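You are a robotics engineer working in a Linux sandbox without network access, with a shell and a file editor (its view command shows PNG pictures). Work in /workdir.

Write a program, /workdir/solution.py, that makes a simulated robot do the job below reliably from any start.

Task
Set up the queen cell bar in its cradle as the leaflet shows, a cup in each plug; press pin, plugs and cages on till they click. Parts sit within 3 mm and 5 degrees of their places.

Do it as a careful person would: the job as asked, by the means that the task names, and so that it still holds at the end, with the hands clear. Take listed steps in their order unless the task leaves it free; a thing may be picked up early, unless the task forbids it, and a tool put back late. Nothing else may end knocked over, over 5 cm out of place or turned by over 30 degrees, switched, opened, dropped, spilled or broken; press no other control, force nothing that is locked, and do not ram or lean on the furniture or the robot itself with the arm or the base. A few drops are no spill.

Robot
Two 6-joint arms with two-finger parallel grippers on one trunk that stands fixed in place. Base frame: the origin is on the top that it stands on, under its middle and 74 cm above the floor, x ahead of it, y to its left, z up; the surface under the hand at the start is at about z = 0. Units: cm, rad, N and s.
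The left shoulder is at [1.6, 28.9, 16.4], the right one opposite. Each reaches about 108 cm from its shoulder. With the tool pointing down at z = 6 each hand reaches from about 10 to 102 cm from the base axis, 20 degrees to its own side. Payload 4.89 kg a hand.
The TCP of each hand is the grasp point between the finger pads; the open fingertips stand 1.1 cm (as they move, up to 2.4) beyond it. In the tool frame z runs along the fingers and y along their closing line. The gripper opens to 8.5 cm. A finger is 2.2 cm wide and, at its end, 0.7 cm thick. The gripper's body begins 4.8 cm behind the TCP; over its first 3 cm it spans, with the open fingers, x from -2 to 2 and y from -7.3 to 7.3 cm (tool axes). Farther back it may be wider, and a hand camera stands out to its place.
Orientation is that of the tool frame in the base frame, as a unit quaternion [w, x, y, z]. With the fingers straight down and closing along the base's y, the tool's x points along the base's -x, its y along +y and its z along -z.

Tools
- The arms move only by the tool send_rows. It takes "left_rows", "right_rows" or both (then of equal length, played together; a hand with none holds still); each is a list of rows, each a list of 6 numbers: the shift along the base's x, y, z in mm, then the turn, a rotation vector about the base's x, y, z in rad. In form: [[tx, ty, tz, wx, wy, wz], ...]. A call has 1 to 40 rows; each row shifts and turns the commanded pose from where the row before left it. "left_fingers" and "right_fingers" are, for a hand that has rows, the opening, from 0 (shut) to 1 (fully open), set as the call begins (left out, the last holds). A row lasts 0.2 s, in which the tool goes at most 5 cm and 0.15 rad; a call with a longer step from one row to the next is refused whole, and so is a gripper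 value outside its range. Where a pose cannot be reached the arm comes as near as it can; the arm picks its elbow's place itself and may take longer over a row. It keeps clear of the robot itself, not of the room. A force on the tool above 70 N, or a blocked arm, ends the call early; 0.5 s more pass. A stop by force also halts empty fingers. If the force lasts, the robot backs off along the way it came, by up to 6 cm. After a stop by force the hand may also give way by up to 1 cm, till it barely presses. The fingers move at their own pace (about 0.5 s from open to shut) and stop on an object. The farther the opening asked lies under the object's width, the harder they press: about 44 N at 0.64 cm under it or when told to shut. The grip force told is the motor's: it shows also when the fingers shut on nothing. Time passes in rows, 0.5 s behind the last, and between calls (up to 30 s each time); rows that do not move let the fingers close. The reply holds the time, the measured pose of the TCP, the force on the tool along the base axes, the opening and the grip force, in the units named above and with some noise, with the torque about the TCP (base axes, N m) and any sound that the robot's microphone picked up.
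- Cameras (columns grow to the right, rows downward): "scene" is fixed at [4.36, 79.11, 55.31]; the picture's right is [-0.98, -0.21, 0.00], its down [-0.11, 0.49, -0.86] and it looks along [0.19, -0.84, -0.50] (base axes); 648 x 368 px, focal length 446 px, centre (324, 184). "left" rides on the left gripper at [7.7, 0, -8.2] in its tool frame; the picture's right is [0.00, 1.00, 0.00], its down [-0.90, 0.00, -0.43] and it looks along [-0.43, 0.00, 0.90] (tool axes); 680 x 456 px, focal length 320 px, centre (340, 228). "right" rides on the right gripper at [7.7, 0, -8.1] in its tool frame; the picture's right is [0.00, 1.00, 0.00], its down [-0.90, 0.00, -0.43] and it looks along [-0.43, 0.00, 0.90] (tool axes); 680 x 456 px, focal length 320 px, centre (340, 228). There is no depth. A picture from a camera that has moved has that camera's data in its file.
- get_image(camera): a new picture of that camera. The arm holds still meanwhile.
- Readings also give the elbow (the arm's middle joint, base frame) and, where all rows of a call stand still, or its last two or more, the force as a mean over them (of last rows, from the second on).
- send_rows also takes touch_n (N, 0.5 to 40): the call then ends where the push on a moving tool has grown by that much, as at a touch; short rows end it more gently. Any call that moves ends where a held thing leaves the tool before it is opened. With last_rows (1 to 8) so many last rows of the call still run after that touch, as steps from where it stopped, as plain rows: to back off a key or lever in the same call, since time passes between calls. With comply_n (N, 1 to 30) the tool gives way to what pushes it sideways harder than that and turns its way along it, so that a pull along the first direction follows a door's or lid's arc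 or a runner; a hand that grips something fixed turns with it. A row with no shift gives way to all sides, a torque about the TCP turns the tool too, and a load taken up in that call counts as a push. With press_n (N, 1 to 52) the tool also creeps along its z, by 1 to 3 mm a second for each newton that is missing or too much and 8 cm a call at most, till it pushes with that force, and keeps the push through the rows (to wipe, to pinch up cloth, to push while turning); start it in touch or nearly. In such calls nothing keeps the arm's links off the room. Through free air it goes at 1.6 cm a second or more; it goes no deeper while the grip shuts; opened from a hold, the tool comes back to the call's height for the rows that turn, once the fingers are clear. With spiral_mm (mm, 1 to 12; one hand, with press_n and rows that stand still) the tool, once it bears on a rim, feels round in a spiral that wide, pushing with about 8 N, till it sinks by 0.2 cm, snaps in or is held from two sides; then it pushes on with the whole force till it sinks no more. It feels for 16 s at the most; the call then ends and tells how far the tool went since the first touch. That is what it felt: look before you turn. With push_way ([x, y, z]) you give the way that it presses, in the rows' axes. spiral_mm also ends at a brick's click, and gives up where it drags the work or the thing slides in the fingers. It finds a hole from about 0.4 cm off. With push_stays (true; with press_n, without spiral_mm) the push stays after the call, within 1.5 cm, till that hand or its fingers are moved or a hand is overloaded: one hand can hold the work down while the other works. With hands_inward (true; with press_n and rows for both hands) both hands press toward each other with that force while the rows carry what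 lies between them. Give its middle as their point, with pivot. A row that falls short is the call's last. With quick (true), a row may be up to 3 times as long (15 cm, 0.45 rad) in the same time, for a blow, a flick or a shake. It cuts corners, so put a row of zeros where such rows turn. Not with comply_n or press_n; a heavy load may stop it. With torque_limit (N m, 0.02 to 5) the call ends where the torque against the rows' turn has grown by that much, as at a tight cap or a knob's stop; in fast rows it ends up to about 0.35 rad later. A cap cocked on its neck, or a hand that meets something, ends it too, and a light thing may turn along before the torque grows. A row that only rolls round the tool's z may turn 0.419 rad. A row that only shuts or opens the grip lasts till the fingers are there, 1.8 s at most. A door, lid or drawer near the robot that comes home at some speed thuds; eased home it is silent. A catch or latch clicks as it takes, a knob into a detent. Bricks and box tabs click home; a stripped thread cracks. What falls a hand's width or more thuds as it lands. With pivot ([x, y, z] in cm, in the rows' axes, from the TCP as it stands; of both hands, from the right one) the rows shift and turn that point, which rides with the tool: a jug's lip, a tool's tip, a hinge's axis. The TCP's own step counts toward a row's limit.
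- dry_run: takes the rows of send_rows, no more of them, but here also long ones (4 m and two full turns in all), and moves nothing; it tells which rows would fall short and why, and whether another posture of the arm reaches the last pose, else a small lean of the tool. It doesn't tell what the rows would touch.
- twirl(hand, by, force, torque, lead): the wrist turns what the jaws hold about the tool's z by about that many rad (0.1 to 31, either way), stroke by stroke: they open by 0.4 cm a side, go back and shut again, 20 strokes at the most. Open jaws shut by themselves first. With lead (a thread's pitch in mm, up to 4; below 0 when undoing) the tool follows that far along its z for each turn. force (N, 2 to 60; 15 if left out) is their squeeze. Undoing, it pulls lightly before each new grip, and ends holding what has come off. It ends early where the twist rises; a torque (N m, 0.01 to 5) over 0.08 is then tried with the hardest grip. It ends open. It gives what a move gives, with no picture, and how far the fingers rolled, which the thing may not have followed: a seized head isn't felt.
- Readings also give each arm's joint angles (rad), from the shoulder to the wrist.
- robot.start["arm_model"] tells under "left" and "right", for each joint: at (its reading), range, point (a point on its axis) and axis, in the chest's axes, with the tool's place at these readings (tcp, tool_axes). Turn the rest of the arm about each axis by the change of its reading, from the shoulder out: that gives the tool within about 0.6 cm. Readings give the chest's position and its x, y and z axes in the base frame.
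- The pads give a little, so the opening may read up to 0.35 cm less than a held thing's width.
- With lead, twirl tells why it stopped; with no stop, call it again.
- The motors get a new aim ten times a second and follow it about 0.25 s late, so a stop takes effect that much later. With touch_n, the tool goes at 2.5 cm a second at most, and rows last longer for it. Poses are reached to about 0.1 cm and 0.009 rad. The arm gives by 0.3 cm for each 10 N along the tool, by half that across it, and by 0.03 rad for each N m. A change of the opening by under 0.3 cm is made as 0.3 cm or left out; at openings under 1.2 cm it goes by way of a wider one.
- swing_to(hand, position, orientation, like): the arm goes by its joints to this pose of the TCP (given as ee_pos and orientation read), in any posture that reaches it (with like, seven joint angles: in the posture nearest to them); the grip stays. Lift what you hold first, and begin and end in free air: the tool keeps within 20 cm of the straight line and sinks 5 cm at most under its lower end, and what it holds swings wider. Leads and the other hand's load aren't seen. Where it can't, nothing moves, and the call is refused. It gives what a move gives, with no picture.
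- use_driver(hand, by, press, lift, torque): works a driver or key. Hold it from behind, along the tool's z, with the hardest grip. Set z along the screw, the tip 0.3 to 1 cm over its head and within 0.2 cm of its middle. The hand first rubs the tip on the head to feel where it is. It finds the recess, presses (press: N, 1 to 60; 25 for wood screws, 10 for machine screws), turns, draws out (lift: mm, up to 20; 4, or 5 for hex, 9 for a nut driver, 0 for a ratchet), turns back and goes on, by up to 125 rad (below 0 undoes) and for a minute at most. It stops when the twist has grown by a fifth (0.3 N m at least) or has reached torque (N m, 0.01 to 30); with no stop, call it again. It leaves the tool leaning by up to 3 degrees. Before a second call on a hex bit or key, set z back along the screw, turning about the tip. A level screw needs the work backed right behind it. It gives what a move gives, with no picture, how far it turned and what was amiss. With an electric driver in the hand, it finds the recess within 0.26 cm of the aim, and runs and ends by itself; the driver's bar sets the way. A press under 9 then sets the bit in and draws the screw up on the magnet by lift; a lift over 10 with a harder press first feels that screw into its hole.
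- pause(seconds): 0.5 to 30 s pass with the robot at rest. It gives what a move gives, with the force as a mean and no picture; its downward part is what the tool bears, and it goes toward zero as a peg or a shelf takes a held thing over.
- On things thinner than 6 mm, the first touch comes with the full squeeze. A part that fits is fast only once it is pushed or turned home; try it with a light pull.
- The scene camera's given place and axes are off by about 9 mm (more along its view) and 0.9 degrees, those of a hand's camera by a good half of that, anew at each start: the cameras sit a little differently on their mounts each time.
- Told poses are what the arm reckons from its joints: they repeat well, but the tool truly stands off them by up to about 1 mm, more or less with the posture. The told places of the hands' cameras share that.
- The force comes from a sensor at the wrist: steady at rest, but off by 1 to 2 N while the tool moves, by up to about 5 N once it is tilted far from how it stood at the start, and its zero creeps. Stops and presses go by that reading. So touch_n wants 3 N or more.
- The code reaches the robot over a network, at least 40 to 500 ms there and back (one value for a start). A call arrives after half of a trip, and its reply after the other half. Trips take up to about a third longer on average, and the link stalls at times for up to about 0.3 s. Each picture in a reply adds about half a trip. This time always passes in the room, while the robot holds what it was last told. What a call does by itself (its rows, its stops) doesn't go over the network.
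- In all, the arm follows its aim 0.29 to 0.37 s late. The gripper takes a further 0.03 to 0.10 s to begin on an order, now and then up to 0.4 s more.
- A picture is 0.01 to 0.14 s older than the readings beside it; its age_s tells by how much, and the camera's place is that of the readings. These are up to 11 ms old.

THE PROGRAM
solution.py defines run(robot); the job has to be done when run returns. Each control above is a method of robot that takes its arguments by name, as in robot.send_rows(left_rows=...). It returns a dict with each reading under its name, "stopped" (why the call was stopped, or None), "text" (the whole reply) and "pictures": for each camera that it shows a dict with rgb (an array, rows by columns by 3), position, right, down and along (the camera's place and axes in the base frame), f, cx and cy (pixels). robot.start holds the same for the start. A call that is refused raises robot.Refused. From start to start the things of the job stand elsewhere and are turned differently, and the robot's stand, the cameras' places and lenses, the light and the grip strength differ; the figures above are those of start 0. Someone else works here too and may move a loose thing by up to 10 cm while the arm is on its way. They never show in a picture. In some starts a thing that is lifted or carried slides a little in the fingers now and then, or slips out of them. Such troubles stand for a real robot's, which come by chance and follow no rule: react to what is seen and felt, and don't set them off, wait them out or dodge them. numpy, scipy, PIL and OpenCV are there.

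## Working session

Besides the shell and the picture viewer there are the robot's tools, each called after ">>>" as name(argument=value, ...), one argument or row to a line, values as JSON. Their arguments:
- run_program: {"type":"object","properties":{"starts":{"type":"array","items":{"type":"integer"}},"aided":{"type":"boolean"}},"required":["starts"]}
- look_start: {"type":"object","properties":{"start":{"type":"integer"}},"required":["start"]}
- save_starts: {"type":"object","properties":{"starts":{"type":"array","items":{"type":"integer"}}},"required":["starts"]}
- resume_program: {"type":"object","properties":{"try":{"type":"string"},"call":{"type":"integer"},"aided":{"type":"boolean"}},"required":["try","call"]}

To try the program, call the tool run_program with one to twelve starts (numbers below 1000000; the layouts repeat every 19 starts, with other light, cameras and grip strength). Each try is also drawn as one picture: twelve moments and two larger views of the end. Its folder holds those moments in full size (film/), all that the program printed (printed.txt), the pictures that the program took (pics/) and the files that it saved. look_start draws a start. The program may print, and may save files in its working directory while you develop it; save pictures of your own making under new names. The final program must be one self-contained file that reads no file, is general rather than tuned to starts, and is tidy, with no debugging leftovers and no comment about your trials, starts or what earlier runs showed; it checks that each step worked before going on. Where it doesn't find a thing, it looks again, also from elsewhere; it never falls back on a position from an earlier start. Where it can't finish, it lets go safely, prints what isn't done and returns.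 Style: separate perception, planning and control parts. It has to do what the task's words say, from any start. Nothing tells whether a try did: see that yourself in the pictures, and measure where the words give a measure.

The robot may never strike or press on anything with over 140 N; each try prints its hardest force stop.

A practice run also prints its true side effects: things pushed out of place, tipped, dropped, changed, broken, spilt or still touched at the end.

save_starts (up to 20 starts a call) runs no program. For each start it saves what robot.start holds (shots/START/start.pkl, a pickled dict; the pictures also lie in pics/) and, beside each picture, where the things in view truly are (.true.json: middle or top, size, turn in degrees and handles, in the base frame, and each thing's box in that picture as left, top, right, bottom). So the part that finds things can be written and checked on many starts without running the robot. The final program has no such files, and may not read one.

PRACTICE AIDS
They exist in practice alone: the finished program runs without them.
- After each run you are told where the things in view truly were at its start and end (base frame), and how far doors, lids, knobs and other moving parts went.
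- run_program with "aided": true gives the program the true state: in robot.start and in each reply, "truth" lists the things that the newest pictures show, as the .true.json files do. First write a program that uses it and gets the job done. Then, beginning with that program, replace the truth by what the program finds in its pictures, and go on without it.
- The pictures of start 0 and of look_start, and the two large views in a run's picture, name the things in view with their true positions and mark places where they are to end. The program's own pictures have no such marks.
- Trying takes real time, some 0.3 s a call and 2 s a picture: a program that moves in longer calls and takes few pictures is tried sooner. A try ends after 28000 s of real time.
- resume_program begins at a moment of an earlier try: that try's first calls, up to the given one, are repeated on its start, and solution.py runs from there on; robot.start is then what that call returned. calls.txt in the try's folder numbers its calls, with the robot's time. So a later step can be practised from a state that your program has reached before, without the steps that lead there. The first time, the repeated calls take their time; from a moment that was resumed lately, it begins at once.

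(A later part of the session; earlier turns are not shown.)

```bash
cd /workdir && wc -l src/*.py && cat src/a_head.py src/b_view.py
```

```text
   358 src/a_head.py
   209 src/b_view.py
   243 src/c_find.py
   119 src/c_locate.py
   182 src/c_stray.py
   155 src/c_world.py
    87 src/d_kin.py
   135 src/e_plan.py
   305 src/f_grasp.py
   204 src/g_ctrl.py
   460 src/h_job.py
  2457 total
"""Sets up the queen cell bar: bar into the cradle, then pin, plugs, cups and cages.

Lengths are in cm, angles in rad, forces in N.  The file has five parts:
shapes (what the things and the hand look like), perception (pictures to
poses), planning (grasps and paths that touch nothing), control (the arms)
and the job itself.
"""
import contextlib
import functools
import itertools
from dataclasses import dataclass

import cv2
import numpy as np
from scipy.spatial import ConvexHull, cKDTree
from scipy.spatial.transform import Rotation

# =============================================================================
# Shapes
# =============================================================================

UP = np.array([0.0, 0.0, 1.0])
TOOL_DOWN = np.diag([-1.0, 1.0, -1.0])
UPRIGHT, LYING, INVERTED = 1, 0, -1
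LOCKED = 1e-4  # the spread of a fit's parameter that is not to change


def turn(vector):
    return Rotation.from_rotvec(vector).as_matrix()


def unit(vector):
    return vector / (np.linalg.norm(vector, axis=-1, keepdims=True) + 1e-12)


def wrap(angle):
    return (angle + np.pi) % (2 * np.pi) - np.pi


def heading(yaw):
    return np.array([np.cos(yaw), np.sin(yaw), 0.0])


def tool_axes(yaw, tilt=0.0, roll=0.0):
    """Tool orientation; a positive tilt raises the camera's side of the hand."""
    return Rotation.from_euler("ZYX", [yaw, tilt, roll]).as_matrix() @ TOOL_DOWN


def tool_angles(axes):
    return Rotation.from_matrix(axes @ TOOL_DOWN).as_euler("ZYX")


@dataclass(eq=False)
class Pose:
    p: np.ndarray
    R: np.ndarray

    def __matmul__(self, other):
        return Pose(self.p + self.R @ other.p, self.R @ other.R)

    def inverse(self):
        return Pose(-self.R.T @ self.p, self.R.T)

    def apply(self, points):
        return points @ self.R.T + self.p

    def shifted(self, shift):
        return Pose(self.p + shift, self.R)

    def is_near(self, other, distance, angle):
        return np.linalg.norm(self.p - other.p) < distance and np.sum(self.R * other.R) > 1 + 2 * np.cos(angle)

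    @property
    def axis(self):
        return self.R[:, 2]

    @property
    def yaw(self):
        return np.arctan2(self.R[1, 0], self.R[0, 0])


def level_pose(x, y, z, yaw=0.0):
    return Pose(np.array([x, y, z], float), turn(UP * yaw))


def axis_pose(foot, axis):
    """Pose of a round part from the middle of its foot and its axis."""
    z = unit(np.asarray(axis, float))
    y = unit(np.cross(UP, z)) if abs(z[2]) < 0.999 else unit(np.cross(z, [1.0, 0.0, 0.0]))
    return Pose(np.asarray(foot, float), np.column_stack([np.cross(y, z), y, z]))


def stacked(poses):
    return np.array([pose.p for pose in poses]), np.array([pose.R for pose in poses])


def circle(x, radius, z, count):
    """Points and tangents of a level circle."""
    a = (np.arange(count) + 0.5) * 2 * np.pi / count
    c, s = np.cos(a), np.sin(a)
    return np.column_stack([x + radius * c, radius * s, np.full(count, z)]), np.column_stack([-s, c, 0 * c])


def segment(a, b, pitch):
    """Points and tangents of a straight edge, without its ends."""
    a, b = np.array(a, float), np.array(b, float)
    count = int(np.linalg.norm(b - a) / pitch) + 1
    t = 0.05 + 0.9 * (np.arange(count)[:, None] + 0.5) / count
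    return a + t * (b - a), np.tile(unit(b - a), (count, 1))


def corners(box):
    return np.array(list(itertools.product(*zip(*box))), float)


class Shape:
    """A union of boxes (two corners) and upright cylinders (x, radius, from z, to z), with round edges (x, radius, z)."""

    def __init__(self, name, boxes=(), cylinders=(), rings=(), pitch=0.25):
        self.name, self.boxes, self.cylinders, self.pitch = name, boxes, cylinders, pitch
        self.solids = [corners(box) for box in boxes]
        self.solids += [np.vstack([circle(x, r, z, 24)[0] for z in ends]) for x, r, *ends in cylinders]
        self.rims = [segment(a, b, pitch) for box in boxes
                     for a, b in itertools.combinations(corners(box), 2) if np.sum(a != b) == 1]
        self.rims += [circle(x, r, z, max(12, int(2 * np.pi * r / pitch))) for x, r, z in rings]
        self.cloud = self.surface_points()

    def surface_points(self, pitch=0.35):
        def steps(a, b):
            return np.linspace(a, b, int((b - a) / pitch) + 2)

        points = []
        for lo, hi in self.boxes:
            grid = np.stack(np.meshgrid(*map(steps, lo, hi)), axis=-1).reshape(-1, 3)
            points.append(grid[((grid == hi) | (grid == lo)).any(1)])
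        for x, r, *ends in self.cylinders:
            rings = [(r, z) for z in steps(*ends)] + [(q, z) for q in steps(0, r)[:-1] for z in ends]
            points += [circle(x, q, z, int(2 * np.pi * q / pitch) + 2)[0] for q, z in rings]
        return np.vstack(points)

    def hides(self, points, eye):
        """Which points, in the shape's frame, the shape hides from the eye."""
        rays = eye - points
        rays[np.abs(rays) < 1e-9] = 1e-9
        hidden = np.zeros(len(points), bool)
        for lo, hi in self.boxes:
            a, b = (np.add(lo, 0.01) - points) / rays, (np.subtract(hi, 0.01) - points) / rays
            hidden |= np.minimum(a, b).max(1).clip(0) < np.maximum(a, b).min(1)
        square = (rays[:, :2] ** 2).sum(1)
        for x, r, bottom, top in self.cylinders:
            offset = points[:, :2] - (x, 0)
            middle = -(offset * rays[:, :2]).sum(1) / square
            half = np.sqrt((middle ** 2 - ((offset ** 2).sum(1) - (r - 0.01) ** 2) / square).clip(0))
            a, b = (bottom - 0.001 - points[:, 2]) / rays[:, 2], (top - 0.002 - points[:, 2]) / rays[:, 2]
            enter, leave = np.maximum(np.minimum(a, b), middle - half), np.minimum(np.maximum(a, b), middle + half)
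            hidden |= enter.clip(0.002) < leave
        return hidden

    def edges(self, eye):
        """Points and tangents of the edges and outlines that the eye can see."""
        lines = list(self.rims)
        for x, r, bottom, top in self.cylinders:
            bearing = np.arctan2(eye[1], eye[0] - x)
            spread = np.arccos(min(1, r / (np.hypot(eye[0] - x, eye[1]) + 1e-9)))
            for side in (bearing - spread, bearing + spread):
                foot = r * heading(side) + (x, 0, 0)
                lines.append(segment(foot + bottom * UP, foot + top * UP, self.pitch))
        points, tangents = (np.vstack(column) for column in zip(*lines))
        seen = ~self.hides(points, eye)
        return points[seen], tangents[seen]


class RoundPart(Shape):
    """A small part, round about z, which runs from its foot to its top.

    profile: radius and z of its corners.  mouth: the same for its opening.
    band: from which z to which the fingers take it.  floor: the lowest z for
    a fingertip while it goes home.  home: its foot's height over the bar's
    underside when seated.  hover: how far over that it is clear of all.
    squeeze: how far under its width the fingers are set.  press: the force
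    that seats it.  stances: how it can rest on the table, the usual way first.
    short: how far over home the fingers leave it, to be pressed on from above.
    """

    def __init__(self, name, colour, profile, mouth, band, floor, home, hover, squeeze, press, clicks, stances, short=0.0):
        self.radius, self.length = max(r for r, _ in profile), profile[-1][1]
        cylinders = [(0, min(a[0], b[0]), a[1], b[1]) for a, b in zip(profile, profile[1:]) if b[1] > a[1]]
        super().__init__(name, cylinders=cylinders, rings=[(0, *ring) for ring in profile + mouth],
                         pitch=0.18 * self.radius)
        self.colour, self.band, self.floor, self.home, self.hover = colour, band, floor, home, hover
        self.squeeze, self.press, self.clicks, self.stances, self.short = squeeze, press, clicks, stances, short
        self.width = 2 * max(r for r, z in profile if z == band[1])
        self.middle = UP * self.length / 2
        self.is_slender = profile[0][0] < 0.5
        self.spheres = np.array([(0, 0, z, 1.15 * self.radius) for z in np.linspace(
            0.6 * self.radius, self.length - 0.6 * self.radius, round(self.length / self.radius))])

    def resting(self, stance, x, y, yaw=0.0, level=0.0):
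        """Its pose on a level surface, given its middle and, if it lies, the way to its top."""
        axis = heading(yaw) if stance == LYING else stance * UP
        height = self.radius if stance == LYING else self.length / 2
        return axis_pose(np.array([x, y, level + height]) - axis * self.length / 2, axis)


class Bar(Shape):
    """The cell bar: x along it, z up from its underside."""

    RINGS = (-9.5, -3.5, 3.5, 9.5)
    TIPPING = {LYING: np.radians(46), INVERTED: np.radians(126)}  # rolls from which it falls on toward upright

    def __init__(self):
        super().__init__("bar", boxes=[((-14.5, -1.25, 0), (14.5, 1.25, 1.0))],
                         cylinders=[(x, 1.25, 1.0, 1.8) for x in self.RINGS],
                         rings=[(x, *ring) for x in self.RINGS for ring in ((1.25, 1.0), (1.25, 1.8), (0.82, 1.8))]
                         + [(0, 0.3, 1.0)], pitch=0.4)
        self.colour, self.width, self.squeeze, self.press, self.clicks = "cream", 2.5, 0.7, 12, False
        self.floor, self.home, self.hover, self.stances, self.short = 0.15, 0.0, 3.0, (UPRIGHT,), 0.0
        self.middle, self.radius, self.length, self.is_slender = 0.5 * UP, 1.25, 1.8, False
        self.spheres = np.array([(x, y, 0.9, 1.0) for x in np.linspace(-13.7, 13.7, 24) for y in (-0.4, 0.4)])

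    def rolled(self, roll, x, y, yaw):
        """Its pose when it touches the table rolled about its length, given its middle."""
        axes = turn(UP * yaw) @ turn((roll, 0, 0))
        return Pose((x, y, -(self.cloud @ axes[2]).min()) - axes @ self.middle * (1, 1, 0), axes)

    def resting(self, stance, x, y, yaw=0.0):
        return self.rolled((1 - stance) * np.pi / 2, x, y, yaw)


class Leaflet:
    """The standing leaflet: x along its lower edge, y toward its reader."""

    def __init__(self):
        profile = np.array([(9.65, 0), (-3.9, 26.5), (-9.65, 0)])
        self.solids = [np.array([(x, y, z) for x in (-21, 21) for y, z in profile])]
        shares = np.linspace(0, 1, 40)[:, None]
        slopes = np.vstack([foot + shares * (profile[1] - foot) for foot in profile[::2]])
        ends = np.vstack([np.linspace(a, b, 20) for a, b in zip(slopes[:40], slopes[40:])])
        self.cloud = np.array([(x, *point) for x in np.linspace(-21, 21, 56) for point in slopes]
                              + [(x, *point) for x in (-21, 21) for point in ends])
        self.faces = ConvexHull(self.solids[0]).equations

    def hides(self, points, eye):
        """Which points lie behind the leaflet or are lost against its print."""
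        slopes = (points - eye) @ self.faces[:, :3].T + 1e-9
        cuts = (1.2 - self.faces[:, 3] - self.faces[:, :3] @ eye) / slopes
        return np.where(slopes < 0, cuts, 0).max(1) < np.where(slopes > 0, cuts, np.inf).min(1)


def cradle_boxes():
    boxes = [((-16.96, -3.78, 0.25), (16.96, 3.78, 1.0)), ((-14.54, -0.99, 1.0), (14.54, 0.99, 2.6))]
    for end in (1, -1):
        spans = [((14.54, -2.16), (15.95, 2.16)), ((12.62, 1.3), (14.54, 2.16)), ((12.62, -2.16), (14.54, -1.3))]
        for (x0, y0), (x1, y1) in spans:
            boxes.append(((min(end * x0, end * x1), y0, 1.0), (max(end * x0, end * x1), y1, 3.43)))
    return boxes


LEAFLET = Leaflet()
CRADLE = Shape("cradle", boxes=cradle_boxes(), pitch=0.6)
RAIL_TOP = 2.6
BAR = Bar()
PIN = RoundPart("pin", "blue", [(0.18, 0), (0.29, 0.12), (0.29, 0.8), (0.79, 0.8), (0.79, 1.9), (0.68, 2.0)], [],
                band=(0.8, 1.9), floor=0.45, home=0.2, hover=3.0, squeeze=1.58, press=17, clicks=True,
                stances=(LYING, INVERTED), short=0.45)
PLUG = RoundPart("plug", "cream", [(0.8, 0), (0.8, 0.7), (1.05, 0.7), (1.05, 1.55), (0.8, 1.55), (0.8, 2.2)],
                 [(0.5, 2.2)], band=(0.7, 1.55), floor=0.9, home=1.1, hover=3.0, squeeze=0.8, press=25, clicks=True,
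                 stances=(UPRIGHT, LYING, INVERTED))
CUP = RoundPart("cup", "brown", [(0.36, 0), (0.47, 0.12), (0.47, 0.62), (0.59, 0.62), (0.59, 1.7)], [(0.43, 1.7)],
                band=(0.62, 1.7), floor=0.8, home=2.7, hover=3.0, squeeze=0.25, press=6, clicks=False,
                stances=(UPRIGHT, LYING, INVERTED))
CAGE = RoundPart("cage", "orange", [(1.5, 0), (1.5, 1.38), (1.43, 1.38), (1.43, 6.5), (1.43, 7.22)], [(1.3, 0)],
                 band=(1.38, 7.22), floor=3.6, home=1.0, hover=5.5, squeeze=0.7, press=25, clicks=True,
                 stances=(LYING, UPRIGHT, INVERTED))


@dataclass(eq=False)
class Thing:
    shape: Shape
    pose: Pose
    detail: float = 0.0  # pixels per cm in the picture that the pose is from

    @property
    def stance(self):
        return int(np.sign(self.pose.axis[2])) if abs(self.pose.axis[2]) > 0.7 else LYING

    @property
    def is_usual(self):
        return self.stance == self.shape.stances[0]

    @property
    def middle(self):
        return self.pose.apply(self.shape.middle)

    @property
    def cloud(self):
        return self.pose.apply(self.shape.cloud)

    @property
    def spheres(self):
        return np.column_stack([self.pose.apply(self.shape.spheres[:, :3]), self.shape.spheres[:, 3]])

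    @property
    def flipped(self):
        return Thing(self.shape, axis_pose(self.pose.apply(2 * self.shape.middle), -self.pose.axis), self.detail)

    def is_like(self, other):
        return (self.shape is other.shape and np.linalg.norm(self.middle - other.middle) < 0.5
                and self.pose.axis @ other.pose.axis > 0.98)

    def overlaps(self, other):
        a, b = self.spheres[:, None], other.spheres
        return (np.linalg.norm(a[..., :3] - b[:, :3], axis=2) < 0.65 * (a[..., 3] + b[:, 3])).any()


def fingertip(opening):
    """How far the fingertips stand beyond the TCP; the fingers swing on parallel links."""
    return np.sqrt(5.7 ** 2 - (0.5 * opening - 0.65) ** 2) - 3.32


PAD_HALF_WIDTH = 1.1
FULL_OPENING = 8.5
CAMERA_MOUNT = Pose(np.array([7.7, 0.0, -8.1]), Rotation.from_euler("zyx", [np.pi / 2, -0.445, 0]).as_matrix())


def hand_spheres(opening):
    """Rows of x, y, z, radius in the tool frame: (the two pads, the rest of the hand)."""
    tip, gap = fingertip(opening), opening / 2
    pads, rest = [], []
    for side in (1, -1):
        pads += [(x, side * (gap + y), tip, 0.0) for x in (-1.1, 0, 1.1) for y in (0, 0.72)]
        pads += [(x, side * (gap + 0.36), tip - z, 0.37) for x in (-0.75, 0, 0.75) for z in (0.37, 1, 1.7, 2.5, 3.3)]
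        pads += [(x, side * (gap + y), tip - z, 0.55) for x in (-0.3, 0.3) for y, z in ((0.7, 1.5), (0.9, 2.4), (1, 3.3))]
        joint, knuckle = np.array([gap + 1.5, tip - 4.8]), np.array([5.8, -7.4])
        for y, z in np.linspace(joint, knuckle, 4):
            rest += [(x, side * y, z, 1.5) for x in (-0.5, 0.5)]
        rest += [(0, side * 2.6, -6.9, 2.2), (0, side * 4.2, -9.2, 2.2)]
    rest += [(0, 0, -6.9, 2.2), (0, 0, -10.6, 4.0), (0, 0, -13.0, 4.2)]
    rest += [(8.4, 0, -9.6, 2.3), (5.3, 0, -11.3, 1.6), (-4.0, 0, -9.4, 1.9), (-4.0, 0, -11.6, 1.9)]
    return np.array(pads), np.array(rest)


def finger_solids(opening):
    """Corners, in the tool frame, of convex solids that cover the fingers and their links."""
    tip, gap = fingertip(opening), opening / 2
    solids = []
    for side in ((1, 1, 1), (1, -1, 1)):
        pad = corners(((-1.15, gap, tip - 3.8), (1.15, gap + 0.75, tip)))
        back = corners(((-0.9, gap + 0.3, tip - 5.6), (0.9, gap + 2.0, tip - 2.6)))
        joint = corners(((-1.0, gap + 0.6, tip - 5.8), (1.0, gap + 2.3, tip - 4.1)))
        knuckle = corners(((-1.0, 4.8, -8.2), (1.0, 7.0, -6.6)))
        link = corners(((-2.0, 0.6, -8.2), (2.0, 2.4, -7.0)))
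        solids += [np.vstack(parts) * side for parts in ((pad,), (pad[::2], back, pad[1::2] * (0.7, 1, 1) + (0, 0.3, -0.6)),
                                                         (joint, knuckle), (joint, link))]
    return solids


BALL = unit(np.array([v for v in itertools.product((-1, 0, 1), repeat=3) if any(v)], float)) * 1.1


# =============================================================================
# Perception
# =============================================================================

class Camera:
    """What is learnt about a hand camera: how it sits, how high its arm truly stands, its colours."""

    def __init__(self):
        self.correction = Pose(np.zeros(3), np.eye(3))
        self.lift = np.zeros(3)
        self.table_tone = None


class View:
    """One picture, with its pixels sorted by colour."""

    def __init__(self, picture, camera, tool, opening, robot_spheres):
        axes = np.column_stack([picture["right"], picture["down"], picture["along"]])
        self.told = Pose(np.array(picture["position"], float), Rotation.from_matrix(axes).as_matrix())
        self.camera, self.tool, self.opening, self.robot_spheres = camera, tool, opening, robot_spheres
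        self.focal, self.centre = picture["f"], np.array([picture["cx"], picture["cy"]]) - 0.5
        rgb = np.asarray(picture["rgb"], np.float32)
        self.size = rgb.shape[:2]
        self.lab = cv2.cvtColor(cv2.GaussianBlur(rgb, (0, 0), 0.6) / 255, cv2.COLOR_RGB2Lab) * np.float32([1, 1.5, 1])
        self.colours = self.sort_colours(cv2.GaussianBlur(rgb, (0, 0), 0.8))
        self.robot_mask = None, None

    def sort_colours(self, rgb):
        """Colours are told by their ratios, measured against the table's."""
        log = np.log(rgb + 8)
        ratios = log[..., [0, 2]] - log[..., [1]]
        if self.camera.table_tone is None:
            lit = ratios[rgb[..., 1] > 0.8 * np.median(rgb[..., 1])]
            self.camera.table_tone = np.median(lit[lit[:, 0] < np.percentile(lit[:, 0], 10) + 0.08], axis=0)
        red, blue = np.moveaxis(ratios - self.camera.table_tone, 2, 0)
        self.blueness = blue
        table = (red < 0.15) & (np.abs(blue) < 0.27)
        light = rgb[..., 1] / (np.median(rgb[..., 1][table]) if table.any() else 100)
        orange = (blue < -0.55) & (red > 0.55)
        brown = (red + 0.5 * blue > 0.36) & (red > 0.38) & ~orange
        plain = ~table & ~orange & ~brown & (blue < 0.27)
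        cream = plain & ((light > 0.85) | (light > 0.45) & (blue < -0.1))
        return {"table": table, "blue": blue >= 0.27, "orange": orange, "brown": brown,
                "cream": cream, "dark": plain & ~cream}

    @property
    def blocked(self):
        """Pixels that the fingers or the arms may cover."""
        if self.robot_mask[0] is not self.camera.correction:
            self.robot_mask = self.camera.correction, self.draw_robot()
        return self.robot_mask[1]

    def draw_robot(self):
        mask = np.zeros(self.size, np.uint8)
        for solid in finger_solids(self.opening):
            self.fill(mask, self.tool.apply(solid))
        mask = cv2.dilate(mask, np.ones((9, 9), np.uint8))
        local = self.pose.inverse().apply(self.robot_spheres[:, :3])
        for centre, depth, radius in zip(self.robot_spheres[:, :3], local[:, 2], self.robot_spheres[:, 3]):
            if depth > radius + 1:
                self.fill(mask, centre + radius * BALL)
        return mask > 0

    @property
    def pose(self):
        return (self.told @ self.camera.correction).shifted(self.camera.lift)

    def project(self, points, pose=None):
        pose = pose or self.pose
        local = (points - pose.p) @ pose.R
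        return self.focal * local[..., :2] / local[..., 2:].clip(0.3) + self.centre

    def on_level(self, pixels, z):
        """Where the rays of these pixels meet the level z."""
        flat = (np.asarray(pixels, float) - self.centre) / self.focal
        pose = self.pose
        rays = np.concatenate([flat, np.ones(flat.shape[:-1] + (1,))], axis=-1) @ pose.R.T
        return pose.p + rays * (z - pose.p[2]) / np.minimum(rays[..., 2:], -1e-3)

    def scale_at(self, point):
        """Pixels per cm."""
        return self.focal / max(1.0, (point - self.pose.p) @ self.pose.axis)

    def detail_at(self, point):
        """Pixels per cm of table top, foreshortening included."""
        return self.scale_at(point) * unit(self.pose.p - point)[2]

    def inside(self, pixels, margin=2):
        return ((pixels > margin) & (pixels < np.array(self.size[::-1]) - 1 - margin)).all(-1)

    def read(self, mask, pixels, *layers):
        columns, rows = np.moveaxis(np.clip(np.rint(pixels), 0, np.array(self.size[::-1]) - 1).astype(int), -1, 0)
        return mask[(*layers, rows, columns)]

    def shows(self, points, others=()):
        """Which points are in the picture, with neither the robot nor the other things before them."""
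        pixels = self.project(points)
        return self.inside(pixels) & ~self.read(self.blocked, pixels) & ~self.is_behind(points, others)

    def is_behind(self, points, others):
        behind = np.zeros(points.shape[:-1], bool)
        for other in others:
            back = other.pose.inverse()
            behind |= other.shape.hides(back.apply(points), back.apply(self.pose.p))
        return behind

    def edge_maps(self):
        """For eight bearings of an edge's normal: how clear an edge of that bearing passes near each pixel."""
        right, down = (cv2.Sobel(self.lab, cv2.CV_32F, *order) / 8 for order in ((1, 0), (0, 1)))
        slopes = [np.linalg.norm(right * np.cos(a) + down * np.sin(a), axis=2) for a in np.arange(8) * np.pi / 8]
        clear = [((slopes[i] - 1.5 * slopes[i - 4] - 0.5) / 3).clip(0, 1).astype(np.float32) for i in range(8)]
        return np.array([cv2.GaussianBlur(cv2.dilate(layer, np.ones((3, 3))), (0, 0), 1.2) for layer in clear])

    def fill(self, mask, solid):
        """Paints a convex solid, given by its corners, into a mask."""
        pose = self.pose
        depth = (solid - pose.p) @ pose.axis - 1.0
        front, back = solid[depth > 0], solid[depth <= 0]
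        if not len(front):
            return
        near, far = depth[depth > 0, None, None], depth[None, depth <= 0, None]
        cut = (front[:, None] + (back[None] - front[:, None]) * near / (near - far)).reshape(-1, 3)
        hull = cv2.convexHull(np.rint(8 * self.project(np.vstack([front, cut]))).astype(np.int32))
        cv2.fillConvexPoly(mask, hull, 1, shift=3)

    def silhouette(self, things, grown=0):
        mask = np.zeros(self.size, np.uint8)
        for thing in things:
            for solid in thing.shape.solids:
                self.fill(mask, thing.pose.apply(solid))
        return cv2.dilate(mask, np.ones((2 * grown + 1,) * 2, np.uint8)) > 0

    def sample(self, pixels):
        grid = pixels.reshape(len(pixels), -1, 2).astype(np.float32)
        values = cv2.remap(self.lab, grid, None, cv2.INTER_LINEAR, borderMode=cv2.BORDER_REPLICATE)
        return values.reshape(pixels.shape[:-1] + (3,))


def perpendicular(directions):
    return unit(directions)[..., ::-1] * (-1, 1)


class EdgeMatch:
    """The edges of a thing's model, each paired with the nearest strong edge in a picture."""

    def __init__(self, view, thing, reach, blocked, others=(), shift=0.0):
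        self.view = view
        points, tangents = thing.shape.edges(thing.pose.inverse().apply(view.pose.p))
        pixels = view.project(thing.pose.apply(points))
        normals = perpendicular(view.project(thing.pose.apply(points + 0.01 * tangents)) - pixels)
        pixels = pixels + shift
        self.expected = len(points)
        seen = view.inside(pixels, 3) & ~view.read(blocked, pixels) & ~view.is_behind(thing.pose.apply(points), others)
        self.points, self.normals, pixels = points[seen], normals[seen], pixels[seen]
        self.offsets, self.strength = self.search(pixels, reach) if seen.any() else (np.zeros(0), np.zeros(0))
        self.found = pixels + self.offsets[:, None] * self.normals
        self.weights = (self.strength / 5).clip(0, 1) * (self.strength > 1.2)

    def search(self, pixels, reach):
        steps = np.arange(-reach - 1, reach + 1.01, 0.5)
        across = pixels[:, None] + steps[:, None] * self.normals[:, None]
        along = perpendicular(self.normals)[:, None]
        profile = sum(self.view.sample(across + k * along) for k in (-1, 0, 1)) / 3
        slope = np.linalg.norm(profile[:, 2:] - profile[:, :-2], axis=2)
        before, here, after = slope[:, :-2], slope[:, 1:-1], slope[:, 2:]
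        merit = np.sqrt(here) * ((here >= before) & (here >= after)) * np.exp(-(steps[2:-2] / reach) ** 2)
        best = np.arange(len(pixels)), merit.argmax(1)
        between = 0.25 * (before - after)[best] / np.minimum((before - 2 * here + after)[best], -1e-6)
        return steps[2:-2][best[1]] + between.clip(-0.5, 0.5), here[best] * (merit[best] > 0)

    def errors(self, pose, camera_pose=None):
        pixels = self.view.project(pose.apply(self.points), camera_pose)
        return ((pixels - self.found) * self.normals).sum(1) * self.weights

    @property
    def support(self):
        """For each edge point, from 0 to 1, how well the picture bears it out."""
        return self.weights * np.exp(-(self.offsets / 1.2) ** 2)


def improve(errors, x, prior, spread, scale):
    """One Gauss-Newton step in which errors well over the scale count little."""
    base = errors(x)
    slopes = np.column_stack([(errors(x + step) - base) / 1e-4 for step in 1e-4 * np.eye(len(x))])
    step = np.zeros(len(x))
    for _ in range(8):
        weighted = slopes.T / (1 + ((base + slopes @ step) / scale) ** 2)
        step = -np.linalg.solve(weighted @ slopes + np.diag(spread ** -2.0), weighted @ base + (x - prior) / spread ** 2)
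    return x + step


def refine(views, shape, pose_of, start, spread, reaches, blocked=None, others=()):
    """Moves a model, by the parameters of pose_of, till its edges lie on the pictures' edges."""
    x = np.array(start, float)
    blocked = blocked or [view.blocked for view in views]
    for reach in reaches:
        matches = [EdgeMatch(view, Thing(shape, pose_of(x)), reach, mask, others) for view, mask in zip(views, blocked)]

        def errors(y):
            pose = pose_of(y)
            return np.concatenate([match.errors(pose) for match in matches])

        x = improve(errors, x, start, np.array(spread, float), max(0.5, reach / 3))
    return x, [EdgeMatch(view, Thing(shape, pose_of(x)), 2, mask, others) for view, mask in zip(views, blocked)]
```

```bash
cd /workdir && cat src/c_find.py
```

```text
def disc(size):
    return cv2.getStructuringElement(cv2.MORPH_ELLIPSE, (int(size) // 2 * 2 + 1,) * 2)


def opened(mask, size):
    return cv2.morphologyEx(mask.astype(np.uint8), cv2.MORPH_OPEN, disc(size)) > 0


def closed(mask, size):
    return cv2.morphologyEx(mask.astype(np.uint8), cv2.MORPH_CLOSE, disc(size)) > 0


def grown(mask, size):
    return cv2.dilate(mask.astype(np.uint8), disc(size)) > 0


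class TableMap:
    """A grid over the table top, for gathering what several pictures show of it."""

    PITCH = 0.4
    POINTS = np.stack(np.meshgrid(np.arange(-14, 90, PITCH), np.arange(-90, 90, PITCH), [0.0], indexing="ij"), -1)[:, :, 0]

    @classmethod
    def share(cls, views, masks, z=0.0):
        """For each cell, in what share of the views that see it the mask is set."""
        hits, seen = 0, 0
        for view, mask in zip(views, masks):
            pixels = view.project(cls.POINTS + z * UP)
            shown = view.inside(pixels) & ~view.read(view.blocked, pixels)
            hits, seen = hits + (shown & view.read(mask, pixels)), seen + shown
        return hits / np.maximum(seen, 1)

    @classmethod
    def oblongs(cls, evidence, length, width, yaws, allowed=True):
        """Yields the merit and pose of oblongs that are full of evidence with none round them, best first."""
        steps = cls.PITCH * np.arange(-(half := int(np.hypot(length, width) / 2 / cls.PITCH) + 6), half + 1)
        merits = []
        for yaw in yaws:
            along = np.abs(steps[:, None] * np.cos(yaw) + steps * np.sin(yaw)) - length / 2
            across = np.abs(steps * np.cos(yaw) - steps[:, None] * np.sin(yaw)) - width / 2
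            out = np.maximum(along, across)
            inner, border = (out < 0) & (out > -2), (out > 0) & (out < 1.6)
            kernel = inner / inner.sum() - border / border.sum()
            merits.append(cv2.filter2D(evidence.astype(np.float32), -1, kernel, borderType=cv2.BORDER_REPLICATE))
        merit, turned = np.where(allowed, np.max(merits, axis=0), -1), np.argmax(merits, axis=0)
        while True:
            cell = np.unravel_index(merit.argmax(), merit.shape)
            yield merit[cell], level_pose(*cls.POINTS[cell], yaws[turned[cell]])
            merit[np.linalg.norm(cls.POINTS - cls.POINTS[cell], axis=2) < 3] = -1


def find_cradle(views):
    brown = TableMap.share(views, [view.colours["brown"] for view in views], 1.2)
    merit, pose = next(TableMap.oblongs(brown, 34.5, 8, np.radians(np.arange(0, 180, 2))))
    return pose if merit > 0.5 else None


def best_shift(view, thing, mask, reach):
    """The shift in pixels that lays a thing's silhouette best on a mask."""
    model = view.silhouette([thing])[reach:-reach, reach:-reach].astype(np.float32)
    evidence = np.where(view.blocked, 0, np.where(mask, 1, -1)).astype(np.float32)
    column, row = cv2.minMaxLoc(cv2.matchTemplate(evidence, model, cv2.TM_CCORR))[3]
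    return np.array([column, row]) - reach


def calibrate(views, cradle):
    """Finds from several views of the cradle how their camera sits, and where the cradle is.

    Each view may also stand off a little by itself, as the arm's told poses do.
    Returns the cradle's pose and the share of its edges that the pictures bear out.
    """
    camera = views[0].camera
    spread = np.r_[3, 3, 0.1, 0.02, [0.6] * 3, [0.012] * 3, [0.01] * 3 * len(views)]
    x = prior = np.r_[cradle.p[:2], cradle.yaw, np.zeros(len(spread) - 3)]

    def unpack(y):
        return level_pose(y[0], y[1], 0, y[2]), y[3] * UP, Pose(y[4:7], turn(y[7:10])), y[10:].reshape(-1, 3)

    def errors(y):
        pose, lift, correction, offsets = unpack(y)
        return np.concatenate([match.errors(pose, (match.view.told @ correction).shifted(lift + offset))
                               for match, offset in zip(matches, offsets)])

    pose, camera.lift, camera.correction, offsets = unpack(x)
    for reach, scale, by_colour in [(7, 30, True), (6, 3, True), (5, 1.5, True), (4, 1, False)] + [(2.5, 0.5, False)] * 3:
        matches = []
        for view, offset in zip(views, offsets):
            thing = Thing(CRADLE, pose.shifted(-offset))
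            shift = best_shift(view, thing, view.colours["brown"], 50) if by_colour else 0.0
            matches.append(EdgeMatch(view, thing, reach, view.blocked, shift=shift))
        x = improve(errors, x, prior, spread, scale)
        pose, camera.lift, camera.correction, offsets = unpack(x)
    return pose, np.concatenate([match.support for match in matches]).mean()


def find_leaflet(views):
    free = TableMap.share(views, [view.colours["table"] for view in views]) > 0
    x, y, _ = np.moveaxis(TableMap.POINTS, 2, 0)
    merit, pose = next(TableMap.oblongs(~free, 42, 19.3, np.radians(np.arange(66, 115, 1.5)),
                                        (x > 45) & (x < 75) & (np.abs(y) < 42)))
    return Thing(LEAFLET, pose) if merit > 0.3 else None


def fit_level_bar(views, pose):
    """The bar lying upright near this pose, and how well the pictures bear out both its rings and the whole."""
    def pose_of(x):
        return level_pose(x[0], x[1], 0, x[2])

    x, matches = refine(views, BAR, pose_of, [*pose.p[:2], pose.yaw], [1, 1, 0.1], (5, 4, 3, 2, 2))
    support = np.concatenate([match.support for match in matches])
    on_rings = np.concatenate([match.points[:, 2] > 1.5 for match in matches])
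    quality = min(support[on_rings].mean(), support.mean()) if on_rings.sum() > 20 else 0.0
    return Thing(BAR, pose_of(x), views[0].detail_at(pose.p)), quality


def find_bar(views):
    """The bar if it lies upright on the table."""
    wood = TableMap.share(views, [view.colours["cream"] | view.colours["brown"] for view in views], 0.9)
    for merit, pose in itertools.islice(TableMap.oblongs(wood, 29.2, 2.7, np.radians(np.arange(0, 180, 1.5))), 8):
        if merit > 0.4:
            fits = [fit_level_bar(views, pose.shifted(along * pose.R[:, 0])) for along in (-1.4, -0.7, 0, 0.7, 1.4)]
            bar, quality = max(fits, key=lambda fit: fit[1])
            if quality > 0.5:
                return bar
    return None


DIRECTIONS = np.array([heading(a)[:2] for a in np.arange(24) * np.pi / 12])


def part_masks(view, shape):
    """Yields masks in which such a part may stand out, ever stricter so as to part it from neighbours."""
    colours, blue = view.colours, view.blueness
    if shape is PIN:
        yield colours["blue"]
        yield blue > 0.18
    elif shape is PLUG:
        for limit in (-1, -0.22, -0.18, -0.14):
            yield opened(colours["cream"] & (blue > limit), 3)
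    elif shape is CUP:
        yield ~colours["table"] & ~opened(colours["cream"], 3) & ~colours["blue"] | colours["brown"]
        yield closed(colours["brown"], 5)
    else:
        yield opened(closed(~colours["table"], 5), 5)
        for limit in (-0.3, -0.42, -0.55, -0.75):
            yield opened(closed(~colours["table"] & (blue < limit), 7), 5)


def patches(view, shape, mask, ignored):
    """Yields the pixels of each whole patch of the mask that has this part's size and colour."""
    count, labels, stats, centres = cv2.connectedComponentsWithStats((mask & ~ignored).astype(np.uint8))
    for i in range(1, count):
        left, top, width, height, area = stats[i]
        scale = view.scale_at(view.on_level(centres[i], shape.radius))
        if scale < 4.5 or not 1.4 * shape.radius ** 2 < area / scale ** 2 < 4.5 * shape.radius * shape.length:
            continue
        if not view.inside(np.array([(left, top), (left + width, top + height)]), 3).all():
            continue
        window = np.s_[top - 4:top + height + 4, left - 4:left + width + 4]
        patch = labels[window] == i
        ring = grown(patch, 9) & ~grown(patch, 5)
        least_share = {CAGE: 0.08, CUP: 0.15}.get(shape, 0.5)
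        if (view.colours[shape.colour][window][patch].mean() > least_share
                and view.colours["table"][window][ring].mean() > 0.4
                and not view.blocked[window][grown(patch, 3)].any()):
            yield np.argwhere(patch)[:, ::-1] + (left - 4, top - 4)


def outline_guesses(view, shape, pixels):
    """The resting poses whose outlines are most like the patch's, as (misfit in cm, stance, x, y, yaw)."""
    reach = (pixels @ DIRECTIONS.T).max(0)
    centre = 2 * (reach @ DIRECTIONS) / len(DIRECTIONS)
    hull = np.vstack(shape.solids)
    guesses = {}
    for stance in shape.stances:
        height = shape.resting(stance, 0, 0).apply(shape.middle)[2]
        first = view.on_level(centre, height)
        scale = view.scale_at(first)
        for yaw in np.arange(36) * np.pi / 18 if stance == LYING else [0.0]:
            gaps = reach - (view.project(shape.resting(stance, *first[:2], yaw).apply(hull)) @ DIRECTIONS.T).max(0)
            shift = 2 * (gaps @ DIRECTIONS) / len(DIRECTIONS)
            gaps = gaps - DIRECTIONS @ shift
            misfit = np.sqrt(np.mean((gaps - np.clip(gaps.mean(), -1, 1)) ** 2)) / scale
            guesses.setdefault(stance, []).append((misfit, stance, *view.on_level(centre + shift, height)[:2], yaw))
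    best = [min(options) for options in guesses.values()]
    lying = min(guesses[LYING])
    return best + [min(guess for guess in guesses[LYING] if abs(wrap(guess[4] - lying[4])) > 2.6)]


def lattice_contrast(view, thing):
    """Above zero if a cage's plain band lies at the end where this pose has it."""
    eye = thing.pose.inverse().apply(view.pose.p)
    around = np.arctan2(eye[1], eye[0]) + np.linspace(-0.75, 0.75, 21)
    ring = 1.45 * np.array([heading(a) for a in around])
    roughness = []
    for heights in (np.linspace(0.55, 1.05, 5), CAGE.length - np.linspace(0.55, 1.05, 5)):
        points = thing.pose.apply(ring + heights[:, None, None] * UP)
        if view.shows(points).mean() < 0.9:
            return 0.0
        values = view.sample(view.project(points))
        roughness.append(np.linalg.norm(values[:, 4:] + values[:, :-4] - 2 * values[:, 2:-2], axis=2).mean())
    return np.log((roughness[1] + 0.5) / (roughness[0] + 0.5))


def fit_resting(view, shape, stance, x, y, yaw, blocked, reaches=(3, 2, 2)):
    """A round part resting near this place, and the match of its edges."""
    def pose_of(v):
        return shape.resting(stance, *v)

    v, (match,) = refine([view], shape, pose_of, [x, y, yaw], [0.5, 0.5, 0.3], reaches, [blocked])
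    return Thing(shape, pose_of(v), view.detail_at(pose_of(v).p)), match


def explain(view, shape, pixels, ignored):
    """The resting part that best explains a patch, or None."""
    guesses = outline_guesses(view, shape, pixels)
    scale = view.scale_at(np.r_[guesses[0][2:4], shape.radius])
    allowed = 0.05 * shape.radius + 0.02 * shape.length + 0.5 / scale
    best, best_merit = None, -0.2
    for misfit, stance, x, y, yaw in guesses:
        if misfit > allowed:
            continue
        thing, match = fit_resting(view, shape, stance, x, y, yaw, ignored)
        usual = stance == shape.stances[0]
        merit = (match.support - 0.4).sum() / len(shape.rims[0][0]) / 4 - misfit / allowed + usual * (0.2 + 4 / scale) + 0.2
        if shape is CAGE and stance == LYING:
            merit += lattice_contrast(view, thing)
        if len(match.points) > (0.7 if usual else 0.8) * match.expected and match.support.mean() > 0.4 and merit > best_merit:
            best, best_merit = thing, merit
    return best


def find_parts(view, ignored):
    """The round parts that lie free on the table in one picture."""
    found, taken = [], np.zeros(view.size, bool)
    for shape in (CAGE, PIN, PLUG, CUP):
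        for mask in part_masks(view, shape):
            for pixels in patches(view, shape, mask, ignored):
                thing = view.read(taken, pixels).mean() < 0.5 and explain(view, shape, pixels, ignored)
                if thing:
                    found.append(thing)
                    taken |= view.silhouette([thing], 1)
    return found
```

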